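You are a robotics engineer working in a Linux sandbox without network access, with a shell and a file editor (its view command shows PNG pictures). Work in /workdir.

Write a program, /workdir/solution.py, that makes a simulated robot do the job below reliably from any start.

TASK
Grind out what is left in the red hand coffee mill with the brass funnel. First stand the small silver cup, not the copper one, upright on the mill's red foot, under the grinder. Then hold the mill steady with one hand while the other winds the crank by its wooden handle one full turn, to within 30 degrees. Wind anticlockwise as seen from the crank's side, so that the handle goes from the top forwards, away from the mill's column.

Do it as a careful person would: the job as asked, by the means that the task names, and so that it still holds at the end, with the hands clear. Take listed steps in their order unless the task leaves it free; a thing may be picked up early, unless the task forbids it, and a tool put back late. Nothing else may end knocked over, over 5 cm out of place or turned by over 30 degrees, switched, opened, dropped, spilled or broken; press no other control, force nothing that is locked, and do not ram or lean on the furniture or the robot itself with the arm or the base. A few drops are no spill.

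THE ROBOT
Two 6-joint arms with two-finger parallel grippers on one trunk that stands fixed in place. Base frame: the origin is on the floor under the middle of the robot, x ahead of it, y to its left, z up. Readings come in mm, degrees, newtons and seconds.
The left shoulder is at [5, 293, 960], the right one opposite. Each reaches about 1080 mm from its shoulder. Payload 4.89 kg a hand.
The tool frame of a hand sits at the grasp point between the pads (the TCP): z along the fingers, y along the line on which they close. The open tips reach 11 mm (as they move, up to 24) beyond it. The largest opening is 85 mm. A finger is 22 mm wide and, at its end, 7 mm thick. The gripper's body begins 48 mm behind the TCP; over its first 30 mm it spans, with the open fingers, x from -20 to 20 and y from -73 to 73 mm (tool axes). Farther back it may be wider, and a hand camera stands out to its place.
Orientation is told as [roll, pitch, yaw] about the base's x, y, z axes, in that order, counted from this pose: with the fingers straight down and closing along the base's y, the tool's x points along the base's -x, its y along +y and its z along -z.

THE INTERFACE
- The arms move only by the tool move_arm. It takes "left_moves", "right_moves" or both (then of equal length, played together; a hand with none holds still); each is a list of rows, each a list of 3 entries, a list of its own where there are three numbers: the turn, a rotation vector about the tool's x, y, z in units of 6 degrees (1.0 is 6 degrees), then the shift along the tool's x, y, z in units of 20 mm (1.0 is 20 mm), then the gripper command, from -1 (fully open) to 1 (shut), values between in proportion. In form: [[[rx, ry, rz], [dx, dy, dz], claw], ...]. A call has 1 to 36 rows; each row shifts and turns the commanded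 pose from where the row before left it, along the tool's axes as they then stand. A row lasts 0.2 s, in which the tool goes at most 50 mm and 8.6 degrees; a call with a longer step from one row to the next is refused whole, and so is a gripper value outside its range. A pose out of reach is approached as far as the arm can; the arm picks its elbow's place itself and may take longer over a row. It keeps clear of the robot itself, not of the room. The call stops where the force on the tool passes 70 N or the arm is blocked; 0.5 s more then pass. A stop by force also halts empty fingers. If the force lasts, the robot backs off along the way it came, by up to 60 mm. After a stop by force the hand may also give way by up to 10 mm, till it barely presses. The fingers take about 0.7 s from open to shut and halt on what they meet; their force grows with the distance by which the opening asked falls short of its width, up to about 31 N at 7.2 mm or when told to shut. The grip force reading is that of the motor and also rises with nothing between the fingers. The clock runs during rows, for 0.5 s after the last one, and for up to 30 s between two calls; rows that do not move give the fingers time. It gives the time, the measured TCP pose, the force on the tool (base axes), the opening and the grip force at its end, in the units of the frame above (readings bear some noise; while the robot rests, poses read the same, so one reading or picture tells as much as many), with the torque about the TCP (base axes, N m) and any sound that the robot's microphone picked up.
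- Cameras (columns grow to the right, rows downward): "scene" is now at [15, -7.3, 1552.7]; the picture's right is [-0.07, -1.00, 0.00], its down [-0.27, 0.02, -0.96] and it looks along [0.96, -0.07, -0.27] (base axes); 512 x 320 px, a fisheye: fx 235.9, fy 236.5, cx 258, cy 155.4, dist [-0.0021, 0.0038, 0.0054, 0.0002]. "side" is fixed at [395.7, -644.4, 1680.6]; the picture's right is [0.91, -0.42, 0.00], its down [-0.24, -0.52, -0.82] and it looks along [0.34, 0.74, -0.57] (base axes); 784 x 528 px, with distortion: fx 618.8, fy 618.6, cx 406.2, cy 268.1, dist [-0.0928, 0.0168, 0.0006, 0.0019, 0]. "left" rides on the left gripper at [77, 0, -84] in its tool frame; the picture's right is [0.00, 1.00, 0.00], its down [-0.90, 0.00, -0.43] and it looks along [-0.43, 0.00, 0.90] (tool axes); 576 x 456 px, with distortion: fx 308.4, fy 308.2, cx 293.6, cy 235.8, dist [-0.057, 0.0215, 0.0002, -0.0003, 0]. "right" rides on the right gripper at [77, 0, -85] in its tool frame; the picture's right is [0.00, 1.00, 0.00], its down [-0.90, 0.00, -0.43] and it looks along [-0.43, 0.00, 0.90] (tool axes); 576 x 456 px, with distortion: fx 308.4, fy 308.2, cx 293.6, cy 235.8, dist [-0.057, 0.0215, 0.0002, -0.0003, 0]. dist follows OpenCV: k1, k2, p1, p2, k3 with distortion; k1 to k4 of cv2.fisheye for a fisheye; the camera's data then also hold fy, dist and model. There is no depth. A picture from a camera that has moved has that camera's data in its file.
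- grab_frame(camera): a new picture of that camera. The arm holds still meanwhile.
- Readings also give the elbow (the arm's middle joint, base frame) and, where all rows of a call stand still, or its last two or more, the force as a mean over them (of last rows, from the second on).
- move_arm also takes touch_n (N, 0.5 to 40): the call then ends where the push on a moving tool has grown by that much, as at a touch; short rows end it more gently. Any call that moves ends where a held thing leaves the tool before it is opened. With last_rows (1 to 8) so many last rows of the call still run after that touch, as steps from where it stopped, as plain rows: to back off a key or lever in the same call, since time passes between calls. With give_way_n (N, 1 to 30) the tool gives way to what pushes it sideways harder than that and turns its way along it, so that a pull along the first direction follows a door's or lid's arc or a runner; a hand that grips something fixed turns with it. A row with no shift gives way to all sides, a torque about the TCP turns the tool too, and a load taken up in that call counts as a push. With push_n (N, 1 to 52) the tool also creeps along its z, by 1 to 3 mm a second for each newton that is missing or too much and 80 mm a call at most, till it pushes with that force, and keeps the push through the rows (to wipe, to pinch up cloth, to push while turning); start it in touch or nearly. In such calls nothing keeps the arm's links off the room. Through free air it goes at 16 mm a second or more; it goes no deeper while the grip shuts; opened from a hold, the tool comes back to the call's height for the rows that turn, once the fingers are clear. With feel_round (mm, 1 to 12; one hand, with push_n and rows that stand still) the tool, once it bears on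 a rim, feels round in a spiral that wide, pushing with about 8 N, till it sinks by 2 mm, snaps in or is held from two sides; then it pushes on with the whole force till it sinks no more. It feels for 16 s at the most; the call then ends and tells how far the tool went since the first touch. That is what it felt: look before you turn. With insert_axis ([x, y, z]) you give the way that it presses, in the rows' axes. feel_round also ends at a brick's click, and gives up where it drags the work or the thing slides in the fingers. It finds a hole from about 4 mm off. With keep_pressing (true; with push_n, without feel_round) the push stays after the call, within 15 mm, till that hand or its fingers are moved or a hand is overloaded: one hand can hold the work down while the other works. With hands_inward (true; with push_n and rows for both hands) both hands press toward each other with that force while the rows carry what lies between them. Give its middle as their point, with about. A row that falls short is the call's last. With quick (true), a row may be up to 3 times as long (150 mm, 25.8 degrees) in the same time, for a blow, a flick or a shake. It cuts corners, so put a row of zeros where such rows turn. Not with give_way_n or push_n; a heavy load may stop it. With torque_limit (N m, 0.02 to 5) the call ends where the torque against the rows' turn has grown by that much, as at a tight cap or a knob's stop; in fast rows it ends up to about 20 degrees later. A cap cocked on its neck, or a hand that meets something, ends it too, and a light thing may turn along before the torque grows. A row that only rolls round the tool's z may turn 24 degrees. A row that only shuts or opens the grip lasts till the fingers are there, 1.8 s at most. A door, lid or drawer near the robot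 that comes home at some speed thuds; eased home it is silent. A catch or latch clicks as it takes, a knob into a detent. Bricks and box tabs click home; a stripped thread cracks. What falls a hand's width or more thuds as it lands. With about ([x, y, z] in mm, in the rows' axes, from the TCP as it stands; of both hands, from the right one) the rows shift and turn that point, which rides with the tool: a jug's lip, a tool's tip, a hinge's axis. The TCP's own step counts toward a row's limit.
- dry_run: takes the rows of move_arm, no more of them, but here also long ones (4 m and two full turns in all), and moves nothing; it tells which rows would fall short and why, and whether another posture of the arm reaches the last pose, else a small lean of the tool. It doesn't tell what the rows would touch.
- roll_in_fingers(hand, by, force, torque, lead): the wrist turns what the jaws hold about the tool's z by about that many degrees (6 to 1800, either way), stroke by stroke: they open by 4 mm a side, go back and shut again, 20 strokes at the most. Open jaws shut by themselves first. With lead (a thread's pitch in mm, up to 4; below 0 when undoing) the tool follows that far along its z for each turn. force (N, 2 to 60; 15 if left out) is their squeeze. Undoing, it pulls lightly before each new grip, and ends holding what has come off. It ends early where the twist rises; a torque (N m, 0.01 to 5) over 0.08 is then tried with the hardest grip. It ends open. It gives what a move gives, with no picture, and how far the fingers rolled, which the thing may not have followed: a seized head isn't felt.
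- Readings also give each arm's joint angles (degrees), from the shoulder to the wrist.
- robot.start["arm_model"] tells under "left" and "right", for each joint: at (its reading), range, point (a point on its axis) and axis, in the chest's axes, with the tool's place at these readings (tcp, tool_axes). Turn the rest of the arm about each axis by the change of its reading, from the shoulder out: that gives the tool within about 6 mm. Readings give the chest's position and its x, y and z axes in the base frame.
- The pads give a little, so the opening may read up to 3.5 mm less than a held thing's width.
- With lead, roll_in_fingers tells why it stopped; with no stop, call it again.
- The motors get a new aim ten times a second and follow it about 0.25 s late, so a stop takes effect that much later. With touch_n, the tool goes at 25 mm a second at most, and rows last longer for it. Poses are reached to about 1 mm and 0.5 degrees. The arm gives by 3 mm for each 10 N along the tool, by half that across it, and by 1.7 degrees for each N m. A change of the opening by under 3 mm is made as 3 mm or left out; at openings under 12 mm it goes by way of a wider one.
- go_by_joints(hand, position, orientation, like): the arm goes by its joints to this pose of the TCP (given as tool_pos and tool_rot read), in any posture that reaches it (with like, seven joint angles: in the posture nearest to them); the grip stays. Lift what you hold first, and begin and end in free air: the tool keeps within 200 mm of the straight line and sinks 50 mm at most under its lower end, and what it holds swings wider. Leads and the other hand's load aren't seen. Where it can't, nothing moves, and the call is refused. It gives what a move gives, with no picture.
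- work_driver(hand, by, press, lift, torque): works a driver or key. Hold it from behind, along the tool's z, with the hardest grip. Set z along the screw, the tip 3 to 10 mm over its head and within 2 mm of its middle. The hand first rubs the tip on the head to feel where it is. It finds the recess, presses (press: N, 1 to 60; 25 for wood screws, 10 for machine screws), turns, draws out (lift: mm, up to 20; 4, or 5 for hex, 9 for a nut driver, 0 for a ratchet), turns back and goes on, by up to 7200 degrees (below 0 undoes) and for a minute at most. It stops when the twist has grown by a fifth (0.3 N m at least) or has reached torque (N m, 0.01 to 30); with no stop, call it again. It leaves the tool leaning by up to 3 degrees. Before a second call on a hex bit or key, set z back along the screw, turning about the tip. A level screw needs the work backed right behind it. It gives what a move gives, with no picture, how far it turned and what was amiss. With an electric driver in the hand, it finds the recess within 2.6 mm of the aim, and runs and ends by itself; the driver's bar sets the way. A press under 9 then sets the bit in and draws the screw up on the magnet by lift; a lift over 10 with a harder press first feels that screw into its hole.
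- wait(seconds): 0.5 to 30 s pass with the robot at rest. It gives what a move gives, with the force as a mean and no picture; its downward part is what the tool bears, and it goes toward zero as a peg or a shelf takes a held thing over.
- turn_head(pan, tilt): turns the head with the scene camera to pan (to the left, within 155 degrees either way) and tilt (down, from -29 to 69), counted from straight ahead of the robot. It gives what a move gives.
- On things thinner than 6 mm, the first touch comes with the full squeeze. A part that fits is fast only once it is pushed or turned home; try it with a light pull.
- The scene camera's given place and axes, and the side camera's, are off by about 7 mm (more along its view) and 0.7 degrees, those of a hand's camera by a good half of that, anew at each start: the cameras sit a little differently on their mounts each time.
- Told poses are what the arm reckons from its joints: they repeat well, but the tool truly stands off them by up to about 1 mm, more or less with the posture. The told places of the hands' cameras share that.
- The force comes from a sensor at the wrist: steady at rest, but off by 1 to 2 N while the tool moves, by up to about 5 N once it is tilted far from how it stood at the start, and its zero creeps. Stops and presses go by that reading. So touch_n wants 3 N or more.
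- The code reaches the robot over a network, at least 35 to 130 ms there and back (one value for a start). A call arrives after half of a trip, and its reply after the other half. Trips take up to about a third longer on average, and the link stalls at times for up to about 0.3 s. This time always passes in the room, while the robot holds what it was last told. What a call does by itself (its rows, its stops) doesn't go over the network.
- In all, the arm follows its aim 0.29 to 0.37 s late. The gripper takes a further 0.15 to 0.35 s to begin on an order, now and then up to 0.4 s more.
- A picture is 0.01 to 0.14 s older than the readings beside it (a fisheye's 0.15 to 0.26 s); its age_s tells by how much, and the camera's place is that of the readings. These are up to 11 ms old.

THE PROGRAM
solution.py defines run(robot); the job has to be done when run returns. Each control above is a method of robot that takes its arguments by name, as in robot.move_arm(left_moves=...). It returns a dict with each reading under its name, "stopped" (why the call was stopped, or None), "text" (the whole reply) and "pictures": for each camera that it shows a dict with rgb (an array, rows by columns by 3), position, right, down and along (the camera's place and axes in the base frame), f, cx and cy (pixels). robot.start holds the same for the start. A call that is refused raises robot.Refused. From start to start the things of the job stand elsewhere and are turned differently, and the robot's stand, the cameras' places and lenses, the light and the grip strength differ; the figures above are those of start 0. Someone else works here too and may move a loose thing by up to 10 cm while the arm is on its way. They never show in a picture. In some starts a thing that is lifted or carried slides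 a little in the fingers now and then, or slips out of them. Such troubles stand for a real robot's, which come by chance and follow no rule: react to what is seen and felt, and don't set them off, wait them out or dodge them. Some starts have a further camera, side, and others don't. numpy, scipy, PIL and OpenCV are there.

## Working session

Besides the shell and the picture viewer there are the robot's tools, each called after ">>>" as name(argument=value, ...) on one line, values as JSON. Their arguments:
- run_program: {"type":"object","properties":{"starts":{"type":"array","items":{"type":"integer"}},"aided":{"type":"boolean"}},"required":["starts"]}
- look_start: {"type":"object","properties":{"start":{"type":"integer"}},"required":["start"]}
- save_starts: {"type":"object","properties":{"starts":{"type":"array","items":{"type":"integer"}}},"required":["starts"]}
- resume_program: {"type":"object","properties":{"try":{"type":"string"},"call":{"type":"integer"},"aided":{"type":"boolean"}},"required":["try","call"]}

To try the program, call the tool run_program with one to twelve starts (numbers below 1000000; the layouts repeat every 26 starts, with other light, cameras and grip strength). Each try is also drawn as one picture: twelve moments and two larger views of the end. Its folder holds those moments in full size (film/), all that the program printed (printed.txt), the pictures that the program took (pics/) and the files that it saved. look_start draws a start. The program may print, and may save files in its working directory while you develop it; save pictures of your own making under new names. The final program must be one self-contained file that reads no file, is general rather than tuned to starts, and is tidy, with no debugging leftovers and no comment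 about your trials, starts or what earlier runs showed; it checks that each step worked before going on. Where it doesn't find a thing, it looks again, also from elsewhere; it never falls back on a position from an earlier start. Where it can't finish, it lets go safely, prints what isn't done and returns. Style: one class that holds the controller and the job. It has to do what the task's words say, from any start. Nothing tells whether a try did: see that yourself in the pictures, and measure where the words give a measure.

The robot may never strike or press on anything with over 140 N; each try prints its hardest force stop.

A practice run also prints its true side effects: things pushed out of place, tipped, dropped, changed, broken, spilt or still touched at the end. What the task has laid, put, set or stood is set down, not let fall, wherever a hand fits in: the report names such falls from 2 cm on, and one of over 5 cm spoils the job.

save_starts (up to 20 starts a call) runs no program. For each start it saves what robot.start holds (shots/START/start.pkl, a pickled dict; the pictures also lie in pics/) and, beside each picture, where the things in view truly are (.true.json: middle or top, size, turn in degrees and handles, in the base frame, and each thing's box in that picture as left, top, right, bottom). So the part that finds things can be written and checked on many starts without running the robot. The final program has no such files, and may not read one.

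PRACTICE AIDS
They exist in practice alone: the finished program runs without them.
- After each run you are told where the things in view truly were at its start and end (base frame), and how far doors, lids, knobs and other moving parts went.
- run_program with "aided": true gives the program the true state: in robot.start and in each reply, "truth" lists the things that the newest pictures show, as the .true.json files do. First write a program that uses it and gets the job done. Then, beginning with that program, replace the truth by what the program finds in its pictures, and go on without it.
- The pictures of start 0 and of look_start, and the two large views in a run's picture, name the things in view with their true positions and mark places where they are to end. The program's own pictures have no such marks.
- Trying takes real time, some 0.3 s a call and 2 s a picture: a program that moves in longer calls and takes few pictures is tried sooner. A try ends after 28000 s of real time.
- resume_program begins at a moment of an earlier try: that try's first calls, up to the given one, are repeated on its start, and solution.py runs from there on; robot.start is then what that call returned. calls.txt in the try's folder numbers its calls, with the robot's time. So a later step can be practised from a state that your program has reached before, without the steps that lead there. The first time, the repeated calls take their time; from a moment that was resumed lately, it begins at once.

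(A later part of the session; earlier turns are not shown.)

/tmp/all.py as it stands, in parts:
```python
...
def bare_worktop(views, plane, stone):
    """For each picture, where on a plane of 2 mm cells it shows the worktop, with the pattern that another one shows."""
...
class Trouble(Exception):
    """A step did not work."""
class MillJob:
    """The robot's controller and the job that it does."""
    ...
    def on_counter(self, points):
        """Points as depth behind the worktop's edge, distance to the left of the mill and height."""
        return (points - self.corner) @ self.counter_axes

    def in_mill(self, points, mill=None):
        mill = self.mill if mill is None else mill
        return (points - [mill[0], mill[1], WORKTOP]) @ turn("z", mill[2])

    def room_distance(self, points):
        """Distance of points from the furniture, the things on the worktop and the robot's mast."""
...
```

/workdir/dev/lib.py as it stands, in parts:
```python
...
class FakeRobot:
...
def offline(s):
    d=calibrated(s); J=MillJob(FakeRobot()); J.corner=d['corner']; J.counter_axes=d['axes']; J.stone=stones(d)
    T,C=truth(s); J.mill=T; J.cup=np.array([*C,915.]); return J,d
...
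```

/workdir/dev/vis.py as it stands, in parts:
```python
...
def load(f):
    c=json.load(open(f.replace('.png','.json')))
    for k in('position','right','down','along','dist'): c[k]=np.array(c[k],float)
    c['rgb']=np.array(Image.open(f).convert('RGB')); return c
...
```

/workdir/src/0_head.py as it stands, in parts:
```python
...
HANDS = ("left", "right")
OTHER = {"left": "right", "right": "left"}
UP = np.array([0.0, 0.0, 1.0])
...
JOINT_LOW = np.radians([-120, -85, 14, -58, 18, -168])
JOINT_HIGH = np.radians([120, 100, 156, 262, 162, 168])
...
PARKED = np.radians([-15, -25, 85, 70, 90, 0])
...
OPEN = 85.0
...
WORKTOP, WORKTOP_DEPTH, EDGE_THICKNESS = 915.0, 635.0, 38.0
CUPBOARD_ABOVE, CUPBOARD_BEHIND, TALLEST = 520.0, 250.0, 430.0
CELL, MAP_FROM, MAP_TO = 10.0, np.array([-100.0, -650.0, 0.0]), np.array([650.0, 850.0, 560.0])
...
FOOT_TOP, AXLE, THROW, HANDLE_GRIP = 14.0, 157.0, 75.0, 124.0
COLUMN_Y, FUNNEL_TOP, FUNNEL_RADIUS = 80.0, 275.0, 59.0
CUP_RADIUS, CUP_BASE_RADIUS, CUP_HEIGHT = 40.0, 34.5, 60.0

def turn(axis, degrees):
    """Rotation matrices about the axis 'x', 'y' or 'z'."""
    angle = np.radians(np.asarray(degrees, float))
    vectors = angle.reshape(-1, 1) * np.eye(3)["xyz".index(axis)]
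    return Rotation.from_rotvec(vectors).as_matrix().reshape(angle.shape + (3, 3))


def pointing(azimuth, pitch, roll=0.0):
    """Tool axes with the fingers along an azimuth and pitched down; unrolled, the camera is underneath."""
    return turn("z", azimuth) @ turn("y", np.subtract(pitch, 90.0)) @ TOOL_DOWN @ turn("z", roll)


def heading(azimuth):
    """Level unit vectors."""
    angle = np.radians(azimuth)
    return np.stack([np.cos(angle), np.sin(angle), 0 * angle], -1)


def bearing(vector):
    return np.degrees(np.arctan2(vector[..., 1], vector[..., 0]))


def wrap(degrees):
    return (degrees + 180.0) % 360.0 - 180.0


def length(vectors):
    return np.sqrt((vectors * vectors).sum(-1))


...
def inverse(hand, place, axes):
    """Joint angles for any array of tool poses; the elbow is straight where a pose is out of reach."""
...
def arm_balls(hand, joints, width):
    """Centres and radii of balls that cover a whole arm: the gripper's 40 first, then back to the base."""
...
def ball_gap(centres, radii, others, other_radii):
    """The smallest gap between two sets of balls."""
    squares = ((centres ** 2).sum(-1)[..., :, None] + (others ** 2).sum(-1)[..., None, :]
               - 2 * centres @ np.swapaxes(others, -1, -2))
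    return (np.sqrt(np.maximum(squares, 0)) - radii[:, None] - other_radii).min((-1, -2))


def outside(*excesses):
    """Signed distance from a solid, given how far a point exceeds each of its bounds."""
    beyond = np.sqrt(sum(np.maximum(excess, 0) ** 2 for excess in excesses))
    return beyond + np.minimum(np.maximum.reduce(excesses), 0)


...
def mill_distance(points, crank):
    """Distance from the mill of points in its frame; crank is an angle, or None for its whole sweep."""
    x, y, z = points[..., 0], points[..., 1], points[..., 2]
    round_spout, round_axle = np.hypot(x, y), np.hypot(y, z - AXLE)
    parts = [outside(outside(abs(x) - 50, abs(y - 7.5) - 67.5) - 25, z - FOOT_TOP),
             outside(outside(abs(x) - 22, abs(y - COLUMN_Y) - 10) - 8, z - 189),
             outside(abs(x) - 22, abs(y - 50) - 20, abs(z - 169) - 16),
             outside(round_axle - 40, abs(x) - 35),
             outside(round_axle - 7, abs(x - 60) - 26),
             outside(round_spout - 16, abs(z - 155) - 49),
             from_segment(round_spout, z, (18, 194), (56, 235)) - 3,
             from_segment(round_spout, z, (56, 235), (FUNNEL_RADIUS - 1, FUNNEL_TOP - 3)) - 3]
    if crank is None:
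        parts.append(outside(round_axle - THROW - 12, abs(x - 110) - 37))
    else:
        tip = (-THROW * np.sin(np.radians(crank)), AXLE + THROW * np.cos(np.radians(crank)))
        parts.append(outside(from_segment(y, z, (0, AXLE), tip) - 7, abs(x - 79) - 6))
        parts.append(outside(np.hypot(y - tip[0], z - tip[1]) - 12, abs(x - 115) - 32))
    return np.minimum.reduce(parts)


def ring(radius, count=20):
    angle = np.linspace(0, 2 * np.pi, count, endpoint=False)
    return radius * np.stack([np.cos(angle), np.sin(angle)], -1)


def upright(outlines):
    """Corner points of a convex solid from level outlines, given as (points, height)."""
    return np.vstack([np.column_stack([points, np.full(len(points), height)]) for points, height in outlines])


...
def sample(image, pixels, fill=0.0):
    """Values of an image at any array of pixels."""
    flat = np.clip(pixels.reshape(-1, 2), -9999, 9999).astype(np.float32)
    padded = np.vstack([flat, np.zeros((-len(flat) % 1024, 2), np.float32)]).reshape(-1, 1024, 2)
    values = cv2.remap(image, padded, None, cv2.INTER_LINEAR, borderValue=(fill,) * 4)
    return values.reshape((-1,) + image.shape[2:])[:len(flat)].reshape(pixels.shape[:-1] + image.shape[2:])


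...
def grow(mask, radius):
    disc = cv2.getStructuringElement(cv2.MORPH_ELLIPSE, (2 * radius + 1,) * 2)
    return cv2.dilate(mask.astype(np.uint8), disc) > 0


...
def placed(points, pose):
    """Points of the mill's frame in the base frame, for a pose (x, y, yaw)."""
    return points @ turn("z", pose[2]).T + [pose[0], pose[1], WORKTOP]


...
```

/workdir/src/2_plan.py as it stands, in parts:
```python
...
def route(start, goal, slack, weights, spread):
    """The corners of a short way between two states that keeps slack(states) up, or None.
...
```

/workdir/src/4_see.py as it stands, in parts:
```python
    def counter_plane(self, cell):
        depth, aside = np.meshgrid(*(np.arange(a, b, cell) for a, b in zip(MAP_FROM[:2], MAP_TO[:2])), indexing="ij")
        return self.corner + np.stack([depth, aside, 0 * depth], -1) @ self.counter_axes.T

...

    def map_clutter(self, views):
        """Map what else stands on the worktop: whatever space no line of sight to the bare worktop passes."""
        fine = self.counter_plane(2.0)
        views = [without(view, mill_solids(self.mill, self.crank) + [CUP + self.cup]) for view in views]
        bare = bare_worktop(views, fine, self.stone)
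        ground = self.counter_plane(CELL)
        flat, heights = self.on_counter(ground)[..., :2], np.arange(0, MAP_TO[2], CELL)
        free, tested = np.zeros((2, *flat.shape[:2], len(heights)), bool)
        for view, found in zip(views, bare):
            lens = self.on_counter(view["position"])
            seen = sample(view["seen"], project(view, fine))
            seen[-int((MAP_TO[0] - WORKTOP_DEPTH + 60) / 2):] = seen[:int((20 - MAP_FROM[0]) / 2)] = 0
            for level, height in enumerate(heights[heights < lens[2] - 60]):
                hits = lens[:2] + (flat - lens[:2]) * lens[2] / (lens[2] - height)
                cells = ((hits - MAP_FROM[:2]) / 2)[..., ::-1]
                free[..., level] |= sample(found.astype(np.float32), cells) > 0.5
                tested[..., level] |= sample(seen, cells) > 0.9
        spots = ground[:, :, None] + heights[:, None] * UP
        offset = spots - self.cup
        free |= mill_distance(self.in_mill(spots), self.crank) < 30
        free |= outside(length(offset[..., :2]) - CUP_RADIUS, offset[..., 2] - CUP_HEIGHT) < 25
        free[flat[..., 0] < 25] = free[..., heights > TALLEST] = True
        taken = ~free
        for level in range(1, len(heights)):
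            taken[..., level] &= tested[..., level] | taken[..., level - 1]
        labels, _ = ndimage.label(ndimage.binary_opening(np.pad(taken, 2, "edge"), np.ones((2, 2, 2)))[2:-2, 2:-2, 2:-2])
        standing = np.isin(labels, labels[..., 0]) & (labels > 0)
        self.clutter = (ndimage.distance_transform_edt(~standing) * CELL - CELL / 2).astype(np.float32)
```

View /workdir/v/a.png

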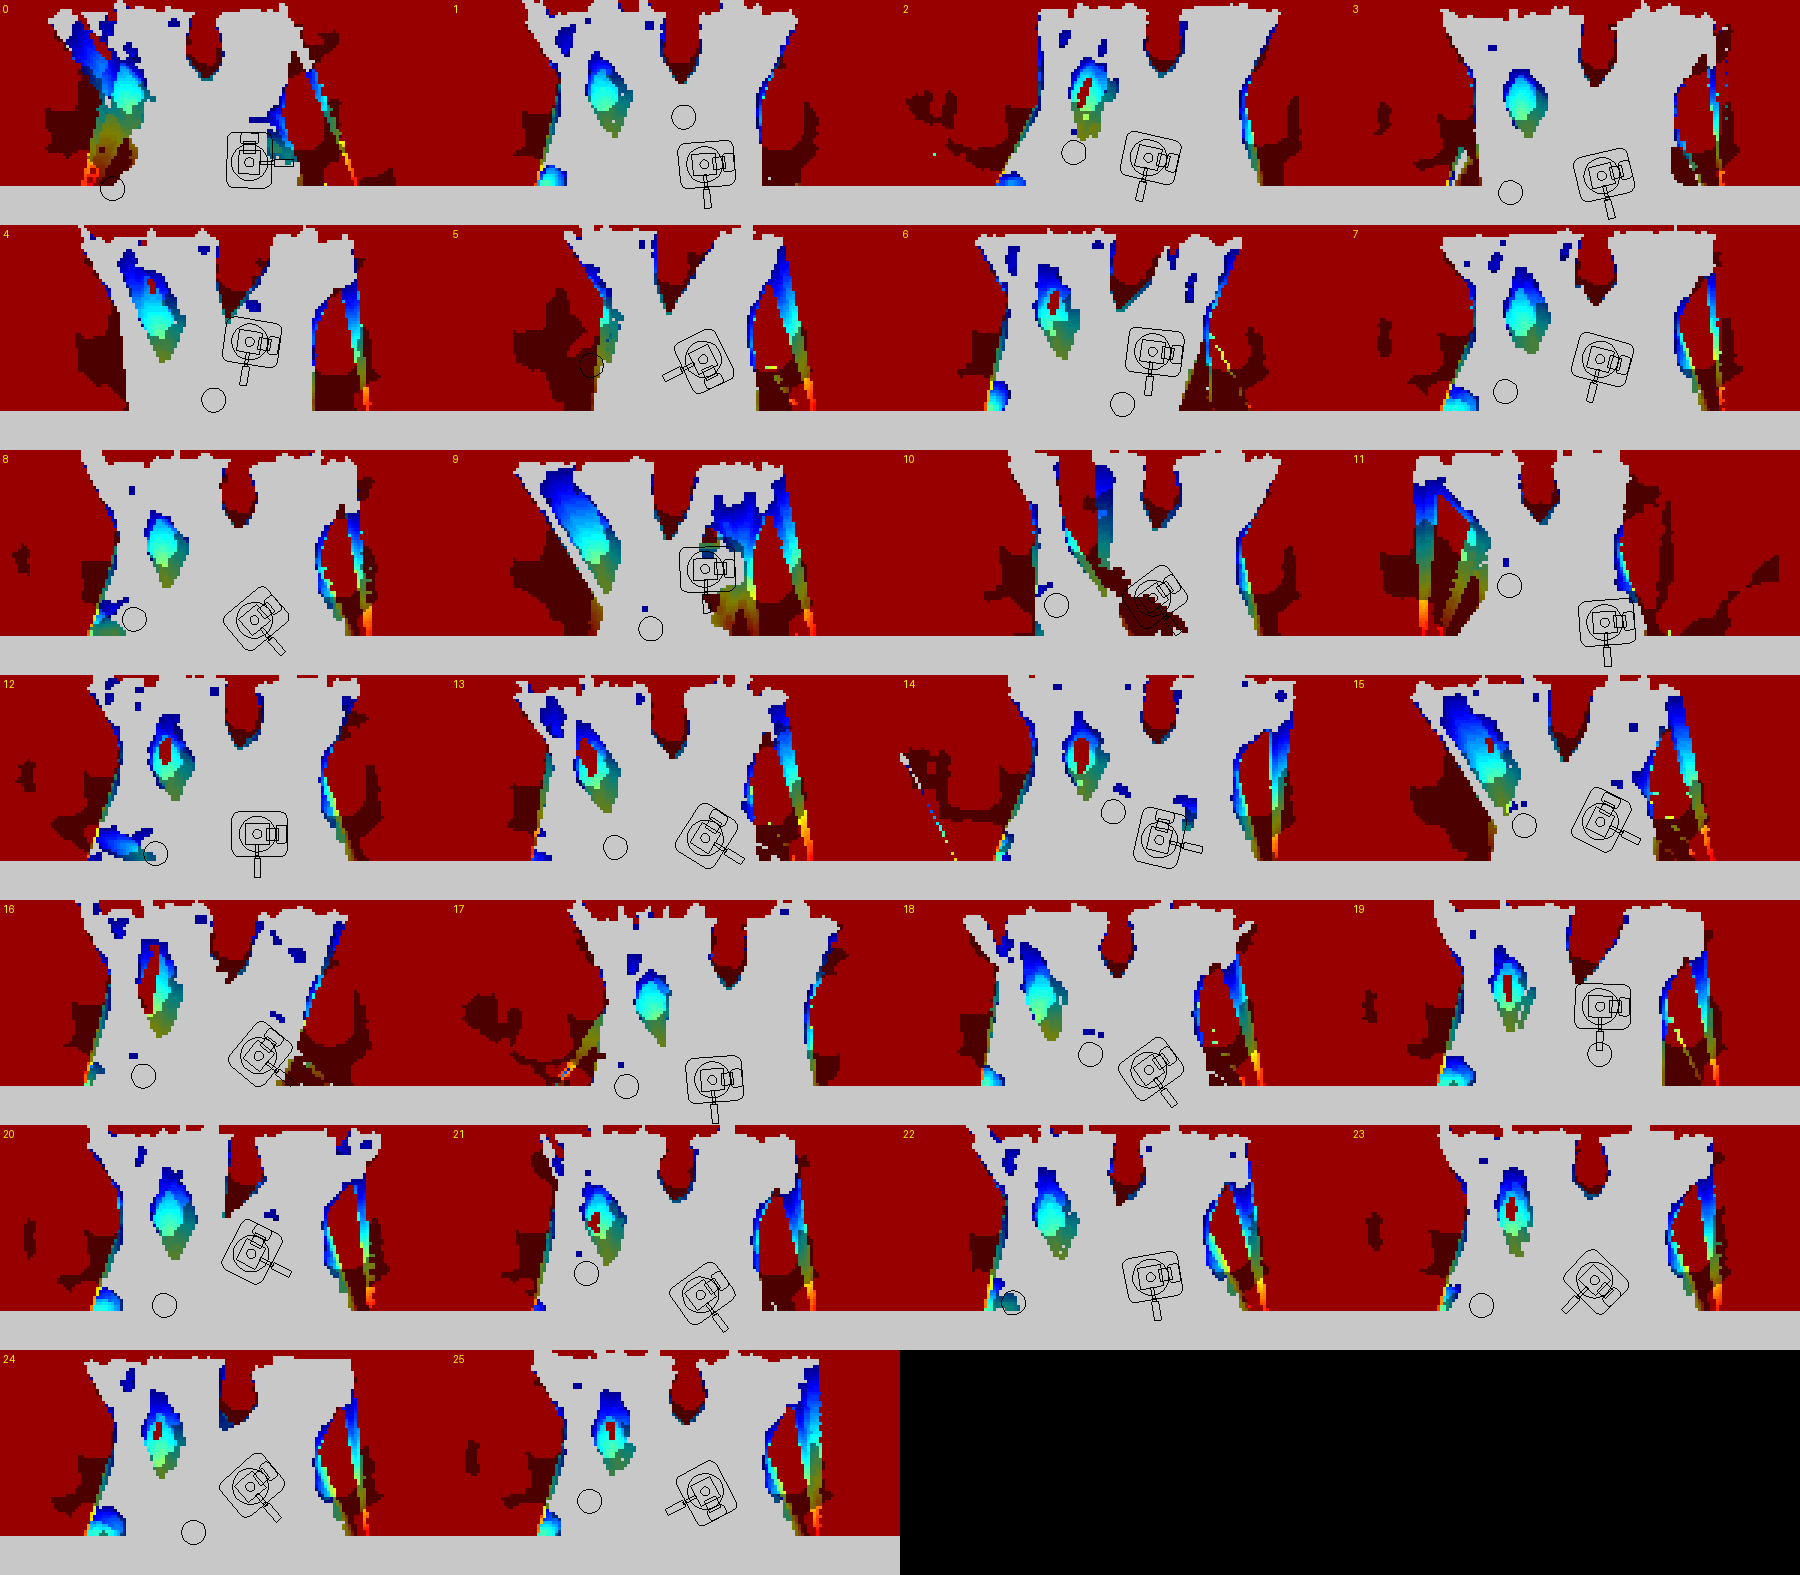

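```bash
cd /workdir; python - <<'E'
s=open('/workdir/src/4_see.py').read()
i=s.index("    def map_clutter")
s=s[:i]+'''    def map_clutter(self, views):
        """Map what else stands on the worktop: the space over its hidden parts that no sight of a bare part crosses."""
        ground, heights = self.counter_plane(CELL), np.arange(0, MAP_TO[2], CELL)
        flat, spots = self.on_counter(ground)[..., :2], ground[:, :, None] + heights[:, None] * UP
        offset = spots - self.cup
        free = mill_distance(self.in_mill(spots), self.crank) < 30
        free |= outside(length(offset[..., :2]) - CUP_RADIUS, offset[..., 2] - CUP_HEIGHT) < 25
        free[flat[..., 0] < 15] = free[..., heights > TALLEST] = True
        for view, bare in zip(views, bare_worktop(views, self.counter_plane(2.0), self.stone)):
            lens, bare = self.on_counter(view["position"]), bare.astype(np.float32)
            for level, height in enumerate(heights[heights < lens[2] - 40]):
                hits = lens[:2] + (flat - lens[:2]) * lens[2] / (lens[2] - height)
                free[..., level] |= sample(bare, ((hits - MAP_FROM[:2]) / 2)[..., ::-1]) > 0.5
        footprints = grow(~grow(free[..., 0], 1), 1)
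        labels, _ = ndimage.label(~free & grow(footprints, 4)[..., None])
        standing = np.isin(labels, labels[..., 0][footprints]) & (labels > 0)
        self.clutter = (ndimage.distance_transform_edt(~standing) * CELL - CELL / 2).astype(np.float32)
'''
open('/workdir/src/4_see.py','w').write(s)
s=open('/workdir/src/0_head.py').read()
s=s.replace("""        tip = (-THROW""","""        crank = np.asarray(crank)[..., None] if np.ndim(crank) else crank
        tip = (-THROW""")
s=s.replace("COLUMN_Y, FUNNEL_TOP","HANDLE_WIDTH, REGRIP, NOTCH = 22.5, 56.0, 15.0\nCOLUMN_Y, FUNNEL_TOP")
open('/workdir/src/0_head.py','w').write(s)
E
cat >> src/2_plan.py <<'E'


def holds():
    """Ways to hold the mill, as (place, axes, opening before, width when held, cost) in its frame."""
    found = []
    for pitch in np.arange(15.0, 81, 10):
        for height in (110, 140, 168):
            found.append(((0, COLUMN_Y + 3, height), pointing(-90, pitch), OPEN, 60, 0))
        found.append(((-8, COLUMN_Y, 120), pointing(0, pitch), 56, 36, 0))
    for round_rim, pitch, side in itertools.product(np.arange(0.0, 360, 15), (45, 55, 65, 78, 90), (1, -1)):
        axes = pointing(round_rim + 90 * side, pitch)
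        found.append((FUNNEL_RADIUS * heading(round_rim) + (FUNNEL_TOP - 10) * UP - 9 * axes[:, 2], axes, 30, 4, 8))
    for (x, y), swing, pitch in itertools.product(FOOT_SPOTS, (-60, -30, 0, 30, 60), (35, 50, 65)):
        axes = pointing(np.degrees(np.arctan2(-y, -x)) + swing, pitch)
        found.append(((x, y, FOOT_TOP) - axes @ (9, 0, 23), axes, 0, 0, 25))
    return [(np.array(place, float), axes @ turn("z", roll), *rest) for place, axes, *rest in found for roll in (0, 180)]


def handle_grip(wound, roll, tilt):
    """The tool's pose on the handle, in the mill's frame: rolled about the handle and tilted away from its line."""
    axes = turn("x", roll) @ pointing(180.0, tilt)
    middle = (turn("x", wound) @ [HANDLE_GRIP, 0, THROW]) + AXLE * UP
    return middle - 6 * axes[..., 2], axes
E
python - <<'E'
s=open('/workdir/src/0_head.py').read()
s=s.replace("CUP_RADIUS, CUP_BASE","FOOT_SPOTS = [(-56, -66), (0, -68), (56, -66), (-60, -30), (-60, 30), (-56, 80)]\nCUP_RADIUS, CUP_BASE",1)
open('/workdir/src/0_head.py','w').write(s)
E
cat > src/5_plans.py <<'E'

    # ---- Planning

    def from_mill(self, place, axes, mill=None):
        """A tool pose given in the mill's frame, in the base frame."""
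        mill = self.mill if mill is None else mill
        return placed(place, mill), turn("z", mill[2]) @ axes

    def line_slack(self, hand, places, axes, width, **options):
        """The least slack on straight lines through places (the last axis but one), for any array of tool axes."""
        shares = np.array([0, 0.33, 0.67, 1])[:, None, None]
        points = places[..., None, :-1, :] + shares * np.diff(places, axis=-2)[..., None, :, :]
        joints = inverse(hand, points, axes[..., None, None, :, :])
        return self.slack(hand, joints, width, **options).min((-1, -2))

    def cup_grip(self, cup, azimuth, pitch):
        """The tool's pose when it holds a cup whose base is at a place."""
        return cup + 36 * UP - 3 * heading(azimuth), pointing(azimuth, pitch)

    def pick_way(self, azimuth, pitch):
        """Where the tool looks at the cup, comes down before it and grips it."""
        place, axes = self.cup_grip(self.cup, azimuth, pitch)
        ahead = heading(azimuth)
        return np.stack([place - 70 * ahead + 95 * UP, place - 45 * ahead, place], -2), axes

    def push_way(self, cup, azimuth, pitch):
        """Where the fingertips start and end to push the cup from a place on the foot to under the spout."""
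        reach = 31.5 + 22 * np.cos(np.radians(pitch)) + 9 * np.sin(np.radians(pitch))
        behind, height = reach * heading(azimuth), (25 + 22 * np.sin(np.radians(pitch))) * UP
        ends = np.broadcast_arrays(cup - behind - 22 * heading(azimuth), self.spot() - behind)
        return np.stack(ends, -2) + height, pointing(azimuth, pitch)

    def spot(self):
        """Where the cup is to stand."""
        return placed(FOOT_TOP * UP, self.mill)

    def carry_slack(self, hand, states, pitch):
        """The slack of the arm and the cup in it, carried low at states (x, y, azimuth) and never off the worktop."""
        cups = states * [1, 1, 0] + (WORKTOP + CARRY) * UP
        joints = inverse(hand, *self.cup_grip(cups, states[:, 2], pitch))
        wall = cups[:, None] + upright([(ring(CUP_RADIUS, 10), 0), (ring(CUP_RADIUS, 10), CUP_HEIGHT)])
        gaps = np.minimum(self.room_distance(wall), mill_distance(self.in_mill(wall), self.crank)).min(1) - 8
        inside = self.on_counter(cups)[:, 0] - 15
        return np.minimum.reduce([self.slack(hand, joints, 77, other=(PARKED, OPEN), cup=False), gaps, inside])

    def cup_plans(self):
        """Ways to bring the cup onto the foot, best first: hand, pitch, the two azimuths and where it is set down."""
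        azimuths, parked, plans = np.arange(-180.0, 180, 10), (PARKED, OPEN), []
        for hand, pitch in itertools.product(HANDS, (36.0, 45.0, 55.0, 65.0)):
            way, axes = self.pick_way(azimuths, pitch)
            picks = np.minimum(self.line_slack(hand, way, axes, OPEN, other=parked, cup=False),
                               self.slack(hand, inverse(hand, way[:, 0], axes), OPEN, other=parked))
            for short in (36.0, 46.0, 56.0):
                stands = self.spot() - short * heading(azimuths)
                place, axes = self.cup_grip(stands, azimuths, pitch)
                way = np.stack([place - GATE * heading(azimuths) + OVER * UP, place + OVER * UP, place], -2)
                sets = np.minimum(self.line_slack(hand, way, axes, OPEN, other=parked, cup=False),
                                  self.line_slack(hand, *self.push_way(stands, azimuths, pitch), PUSH_OPENING, cup=False))
                passing = self.in_mill(stands[:, None] - np.linspace(0, GATE, 6)[:, None] * heading(azimuths)[:, None])
                sets = np.minimum(sets, mill_distance(passing + 55 * UP, self.crank).min(1) - CUP_RADIUS - 2)
                for i, j in itertools.product(np.flatnonzero(picks > 0), np.flatnonzero(sets > 0)):
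                    cost = (200 / (picks[i] + 6) + 200 / (sets[j] + 6) + abs(wrap(azimuths[i] - azimuths[j])) / 20
                            + abs(pitch - 45) / 5 + short / 5)
                    plans.append((cost, hand, pitch, azimuths[i], azimuths[j], stands[j]))
        return [plan[1:] for plan in sorted(plans, key=lambda plan: plan[0])]

    def carry_route(self, hand, pitch, cup, pick, put, stand):
        gate = stand - GATE * heading(put)
        start, goal = np.array([*cup[:2], pick]), np.array([*gate[:2], pick + wrap(put - pick)])
        return route(start, goal, lambda states: self.carry_slack(hand, states, pitch), np.array([1, 1, 3.0]), 110)

    def plan_cup(self):
        plans = self.cup_plans()
        for hand, pitch, pick, put, stand in plans[:3] + plans[3::max(1, len(plans) // 12)]:
            if self.carry_route(hand, pitch, self.cup, pick, put, stand) is not None:
                return hand, pitch, pick, put, stand
        raise Trouble("no hand can bring the cup to the mill")

    def hold_options(self, hand, mill):
        """The holds that a hand can take on the mill and keep while the crank goes round, best first and all unlike."""
        options = []
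        all_holds = holds()
        for opening, width in {hold[2:4] for hold in all_holds}:
            alike = [hold for hold in all_holds if hold[2:4] == (opening, width)]
            places, axes = self.from_mill(*(np.array([hold[i] for hold in alike]) for i in (0, 1)), mill)
            joints = inverse(hand, places, axes)
            way = np.stack([places - 70 * axes[..., 2], places], -2)
            shared = dict(other=False, mill=mill, cup=False)
            slack = np.minimum(self.line_slack(hand, way, axes, opening, touch=opening == 0, **shared),
                               self.slack(hand, joints, width, crank=None, touch=True, **shared))
            options += [(hold[4] + 100 / (gap + 5), hold, posture) for hold, posture, gap in zip(alike, joints, slack) if gap > 0]
        chosen = []
        for option in sorted(options, key=lambda option: option[0]):
            if all(length(option[2] - other[2]) > 0.5 for other in chosen):
                chosen.append(option)
        return chosen[:16]

    def winding_grid(self, hand, mill):
        """Every grip on the handle at every notch that the crank has still to pass: joints and slack of the arm."""
        wound = np.linspace(self.crank, 360, max(int(np.ceil((360 - self.crank) / NOTCH)), 1) + 1)
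        states = np.stack(np.meshgrid(wound, np.arange(0, 360, NOTCH), np.arange(-90, 91, NOTCH), indexing="ij"), -1)
        states[..., 1] += states[..., 0] - self.crank
        places, axes = self.from_mill(*handle_grip(*np.moveaxis(states, -1, 0)), mill)
        joints = inverse(hand, places, axes)
        able = ((joints > JOINT_LOW) & (joints < JOINT_HIGH)).all(-1)
        slack = np.full((3, *able.shape), -1.0)
        shared = dict(other=False, crank=states[able][:, 0], mill=mill, cup=False)
        slack[0][able] = self.slack(hand, joints[able], HANDLE_WIDTH, touch=True, **shared)
        slack[1][able] = self.slack(hand, joints[able], REGRIP, **shared)
        drawn_back = inverse(hand, places[able] - 65 * axes[able][..., 2], axes[able])
        slack[2][able] = self.slack(hand, drawn_back, REGRIP, **shared)
        return states, joints, slack

    def plan_winding(self, hand, grid, holder):
        """The cheapest strokes and regrips that wind the crank past the other arm: their cost and the steps.

        Each step is (kind, state), of kind 0 with the handle gripped, 1 with the fingers open round it, 2 clear of it.
        """
        states, joints, slack = grid
        useful = slack[0] > 0
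        gaps = np.full(useful.shape, -1.0)
        gaps[useful] = ball_gap(*arm_balls(hand, joints[useful], REGRIP), *arm_balls(OTHER[hand], *holder)) - 22
        slack = np.minimum(slack, gaps)
        tolls = np.where(slack > 0, 8 / (np.maximum(slack, 0) + 4), np.inf)
        nodes = np.arange(slack.size).reshape(slack.shape)
        hubs = slack.size + np.indices(useful.shape)[0]
        friction = 0.4 * np.sin(np.radians(states[..., 1] - states[..., 0])) ** 2 + abs(states[..., 2]) / 90
        links = [(nodes[0], nodes[1], 2 + tolls[0] + tolls[1]), (nodes[1], nodes[0], 2 + tolls[0] + tolls[1]),
                 (nodes[1], hubs, 8 + tolls[1] + tolls[2]), (hubs, nodes[1], 8 + tolls[1] + tolls[2])]
        for kind, axis, shift in ((0, 0, 1), (1, 1, 1), (1, 1, -1), (1, 2, 1), (1, 2, -1)):
            after = [np.roll(array, -shift, axis) for array in (nodes[kind], tolls[kind], joints, states)]
            cost = tolls[kind] + after[1] + (0.3 if kind else friction)
            cost[(abs(after[2] - joints).max(-1) > 0.7) | (after[3][..., 0] < states[..., 0])] = np.inf
            links.append((nodes[kind], after[0], cost))
        start, end, cost = (np.concatenate([link[i].ravel() for link in links]) for i in range(3))
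        usable, count = np.isfinite(cost), slack.size + len(states)
        graph = sparse.csr_matrix((cost[usable], (start[usable], end[usable])), (count, count))
        costs, before = csgraph.dijkstra(graph, indices=slack.size, return_predecessors=True)
        steps, node = [], count - 1
        while node >= 0:
            kind, index = divmod(node, useful.size)
            steps.insert(0, (kind, states.reshape(-1, 3)[index]) if kind < 2 else (2, None))
            node = before[node]
        return costs[-1], steps

    def plan_grinding(self, mill):
        """The best pair of a hold and a winding, as (cost, holding hand, hold, steps), or None."""
        best = None
        for holder in HANDS:
            options = self.hold_options(holder, mill)
            grid = options and self.winding_grid(OTHER[holder], mill)
            for cost, hold, joints in options:
                if best is None or cost + 40 < best[0]:
                    effort, steps = self.plan_winding(OTHER[holder], grid, (joints, hold[3]))
                    if cost + effort < (np.inf if best is None else best[0]):
                        best = cost + effort, holder, hold, steps
        return best
E
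sed -i 's/^HANDLE_WIDTH, REGRIP/CARRY, OVER, GATE, PUSH_OPENING = 12.0, 11.0, 125.0, 34.0\nHANDLE_WIDTH, REGRIP/' src/0_head.py
cat > dev/t9.py <<'E'
exec(open('dev/lib.py').read())
out={}
for s in range(26):
  J,d=offline(s); J.map_clutter(d['views'][1:]); out[s]=(J.corner,J.counter_axes,J.clutter,J.mill,J.cup)
pickle.dump(out,open('data/maps.pkl','wb'))
E
python dev/t9.py
cat >> dev/lib.py <<'E'
def mapped(s,_c={}):
    if not _c: _c.update(pickle.load(open('/workdir/data/maps.pkl','rb')))
    J=MillJob(FakeRobot()); J.corner,J.counter_axes,J.clutter,J.mill,J.cup=_c[s]; return J
def tell(plan):
    if plan is None: return 'NONE'
    c,h,hold,steps=plan; z=hold[1][:,2]
    t=f"{c:.0f} {h} hold {hold[0].round()} az{bearing(z):.0f} p{np.degrees(np.arcsin(-z[2])):.0f} w{hold[3]} |"
    for k,g in itertools.groupby(steps,key=lambda s:s[0]):
        g=list(g)
        if k==0: t+=f" {g[0][1][0]:.0f}-{g[-1][1][0]:.0f}(ψ{wrap(g[0][1][1]-g[0][1][0]):.0f} β{g[0][1][2]:.0f})"
        if k==2: t+=' *'
    return t
E
cat > dev/t10.py <<'E'
exec(open('dev/lib.py').read())
for s in map(int,sys.argv[1:]) if sys.argv[1:] else range(26):
    J=mapped(s); t=time.time()
    try: p=J.plan_cup(); p=f"{p[0]} p{p[1]} {p[2]}>{p[3]} short {length(p[4]-J.spot()):.0f}"
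    except Trouble as e: p=f'NOCUP {len(J.cup_plans())}'
    t1=time.time(); g=J.plan_grinding(J.mill)
    print(s,f'yaw {J.mill[2]:.0f}',p,f'{t1-t:.1f}s',tell(g),f'{time.time()-t1:.1f}s')
E
python dev/t10.py
```

```text
0 yaw -91 left p45.0 30.0>-10.0 short 56 0.5s NONE 0.7s
1 yaw -176 left p45.0 -40.0>-40.0 short 56 0.5s 141 left hold [ 17. -57. 274.] az-165 p78 w4 | * 0-105(ψ-105 β60) 105-255(ψ-180 β75) 255-360(ψ45 β60) * 1.9s
2 yaw 167 left p45.0 -40.0>-50.0 short 56 0.6s 146 right hold [-39.  44. 273.] az-135 p65 w4 | * 0-120(ψ-60 β60) 120-255(ψ-180 β60) 255-360(ψ75 β60) * 1.7s
3 yaw -168 left p45.0 -50.0>-50.0 short 56 0.5s 144 left hold [-26. -53. 273.] az150 p65 w4 | * 0-105(ψ-105 β60) 105-240(ψ-180 β60) 240-360(ψ60 β60) * 1.8s
4 yaw 126 right p45.0 -80.0>-80.0 short 56 0.5s NONE 0.3s
5 yaw 71 right p36.0 -30.0>-120.0 short 56 0.7s NONE 0.3s
6 yaw 173 left p45.0 -50.0>-50.0 short 56 0.5s 157 right hold [ 19.  56. 273.] az165 p65 w4 | * 0-60(ψ15 β60) 60-120(ψ-60 β75) 120-285(ψ165 β75) 285-360(ψ105 β60) * 1.7s
7 yaw 164 left p45.0 20.0>-50.0 short 56 0.6s 152 right hold [  2.  59. 274.] az180 p78 w4 | * 0-75(ψ-30 β60) 75-180(ψ-135 β75) 180-285(ψ150 β75) 285-360(ψ60 β60) * 1.8s
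8 yaw -141 left p45.0 20.0>-10.0 short 56 0.6s 144 left hold [-56. -19. 273.] az105 p65 w4 | * 0-105(ψ150 β-75) 105-255(ψ0 β-60) 255-360(ψ-90 β-60) * 2.1s
9 yaw 137 right p45.0 -80.0>-80.0 short 56 0.6s NONE 0.3s
10 yaw 171 NOCUP 0 1.2s 163 right hold [  2. -59. 274.] az180 p78 w4 | * 0-60(ψ30 β60) 60-105(ψ-30 β60) 105-195(ψ-135 β60) 195-270(ψ165 β60) 270-360(ψ105 β60) * 1.6s
11 yaw -176 left p45.0 0.0>-30.0 short 56 0.6s 151 left hold [-53. -73.  37.] az110 p50 w0 | * 0-120(ψ-75 β75) 120-240(ψ-180 β75) 240-360(ψ60 β75) * 1.9s
12 yaw 180 left p45.0 40.0>-30.0 short 56 0.6s 149 right hold [ 17.  57. 274.] az165 p78 w4 | * 0-60(ψ15 β75) 60-120(ψ-45 β75) 120-255(ψ-180 β75) 255-360(ψ105 β60) * 2.2s
13 yaw -123 left p45.0 -20.0>-20.0 short 56 0.7s 161 left hold [-58.  10. 272.] az75 p55 w4 | * 0-75(ψ0 β75) 75-150(ψ-90 β75) 150-225(ψ-165 β75) 225-300(ψ150 β75) 300-360(ψ90 β75) * 1.4s
14 yaw -102 left p45.0 -30.0>-30.0 short 56 0.6s 166 left hold [ 10. -58. 272.] az15 p55 w4 | * 0-75(ψ0 β75) 75-150(ψ-90 β75) 150-225(ψ-165 β60) 225-300(ψ150 β75) 300-360(ψ90 β75) * 1.1s
15 yaw -118 left p45.0 -20.0>-20.0 short 56 0.6s NONE 0.7s
16 yaw -129 left p45.0 -20.0>-20.0 short 56 0.6s 162 left hold [-61. -72.  37.] az50 p50 w0 | * 0-90(ψ-15 β75) 90-180(ψ-120 β75) 180-270(ψ165 β75) 270-360(ψ105 β75) * 1.5s
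17 yaw -177 left p45.0 -30.0>-30.0 short 56 0.6s 144 left hold [-39. -44. 273.] az135 p65 w4 | * 0-105(ψ-90 β60) 105-255(ψ-180 β75) 255-360(ψ45 β60) * 2.4s
18 yaw -146 left p45.0 -30.0>-30.0 short 56 0.7s 153 left hold [-38. -45. 272.] az135 p55 w4 | * 0-105(ψ150 β-60) 105-240(ψ15 β-75) 240-360(ψ-75 β-60) * 1.9s
19 yaw 179 left p45.0 -40.0>-40.0 short 56 0.7s NONE 0.3s
20 yaw -119 left p45.0 20.0>20.0 short 56 0.9s 177 left hold [-58.  10. 272.] az75 p55 w4 | * 0-60(ψ15 β90) 60-135(ψ-60 β90) 135-195(ψ-135 β90) 195-240(ψ-165 β75) 240-270(ψ165 β75) 270-315(ψ135 β75) 315-360(ψ90 β75) * 1.4s
21 yaw -144 left p45.0 0.0>-10.0 short 56 0.6s 151 left hold [-56. -20. 272.] az105 p55 w4 | * 0-105(ψ150 β-75) 105-255(ψ0 β-60) 255-360(ψ-90 β-60) * 2.1s
22 yaw -171 left p45.0 60.0>-30.0 short 56 0.6s 146 left hold [-26. -53. 273.] az150 p65 w4 | * 0-120(ψ-60 β60) 120-240(ψ-180 β75) 240-360(ψ60 β60) * 2.3s
23 yaw 136 left p45.0 -10.0>-70.0 short 56 0.7s 139 right hold [  0.  83. 110.] az-90 p15 w60 | * 0-135(ψ-105 β60) 135-270(ψ150 β75) 270-360(ψ30 β75) * 2.0s
24 yaw -140 left p45.0 -20.0>-20.0 short 56 0.7s 167 left hold [-53. -73.  37.] az110 p50 w0 | * 0-90(ψ-15 β60) 90-195(ψ-135 β60) 195-300(ψ150 β60) 300-360(ψ90 β75) * 1.5s
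25 yaw 118 left p36.0 0.0>-50.0 short 56 0.7s 150 right hold [  0.  83. 110.] az-90 p15 w60 | * 0-75(ψ-90 β75) 75-165(ψ-150 β75) 165-255(ψ135 β75) 255-315(ψ60 β75) 315-360(ψ0 β75) * 1.6s
```

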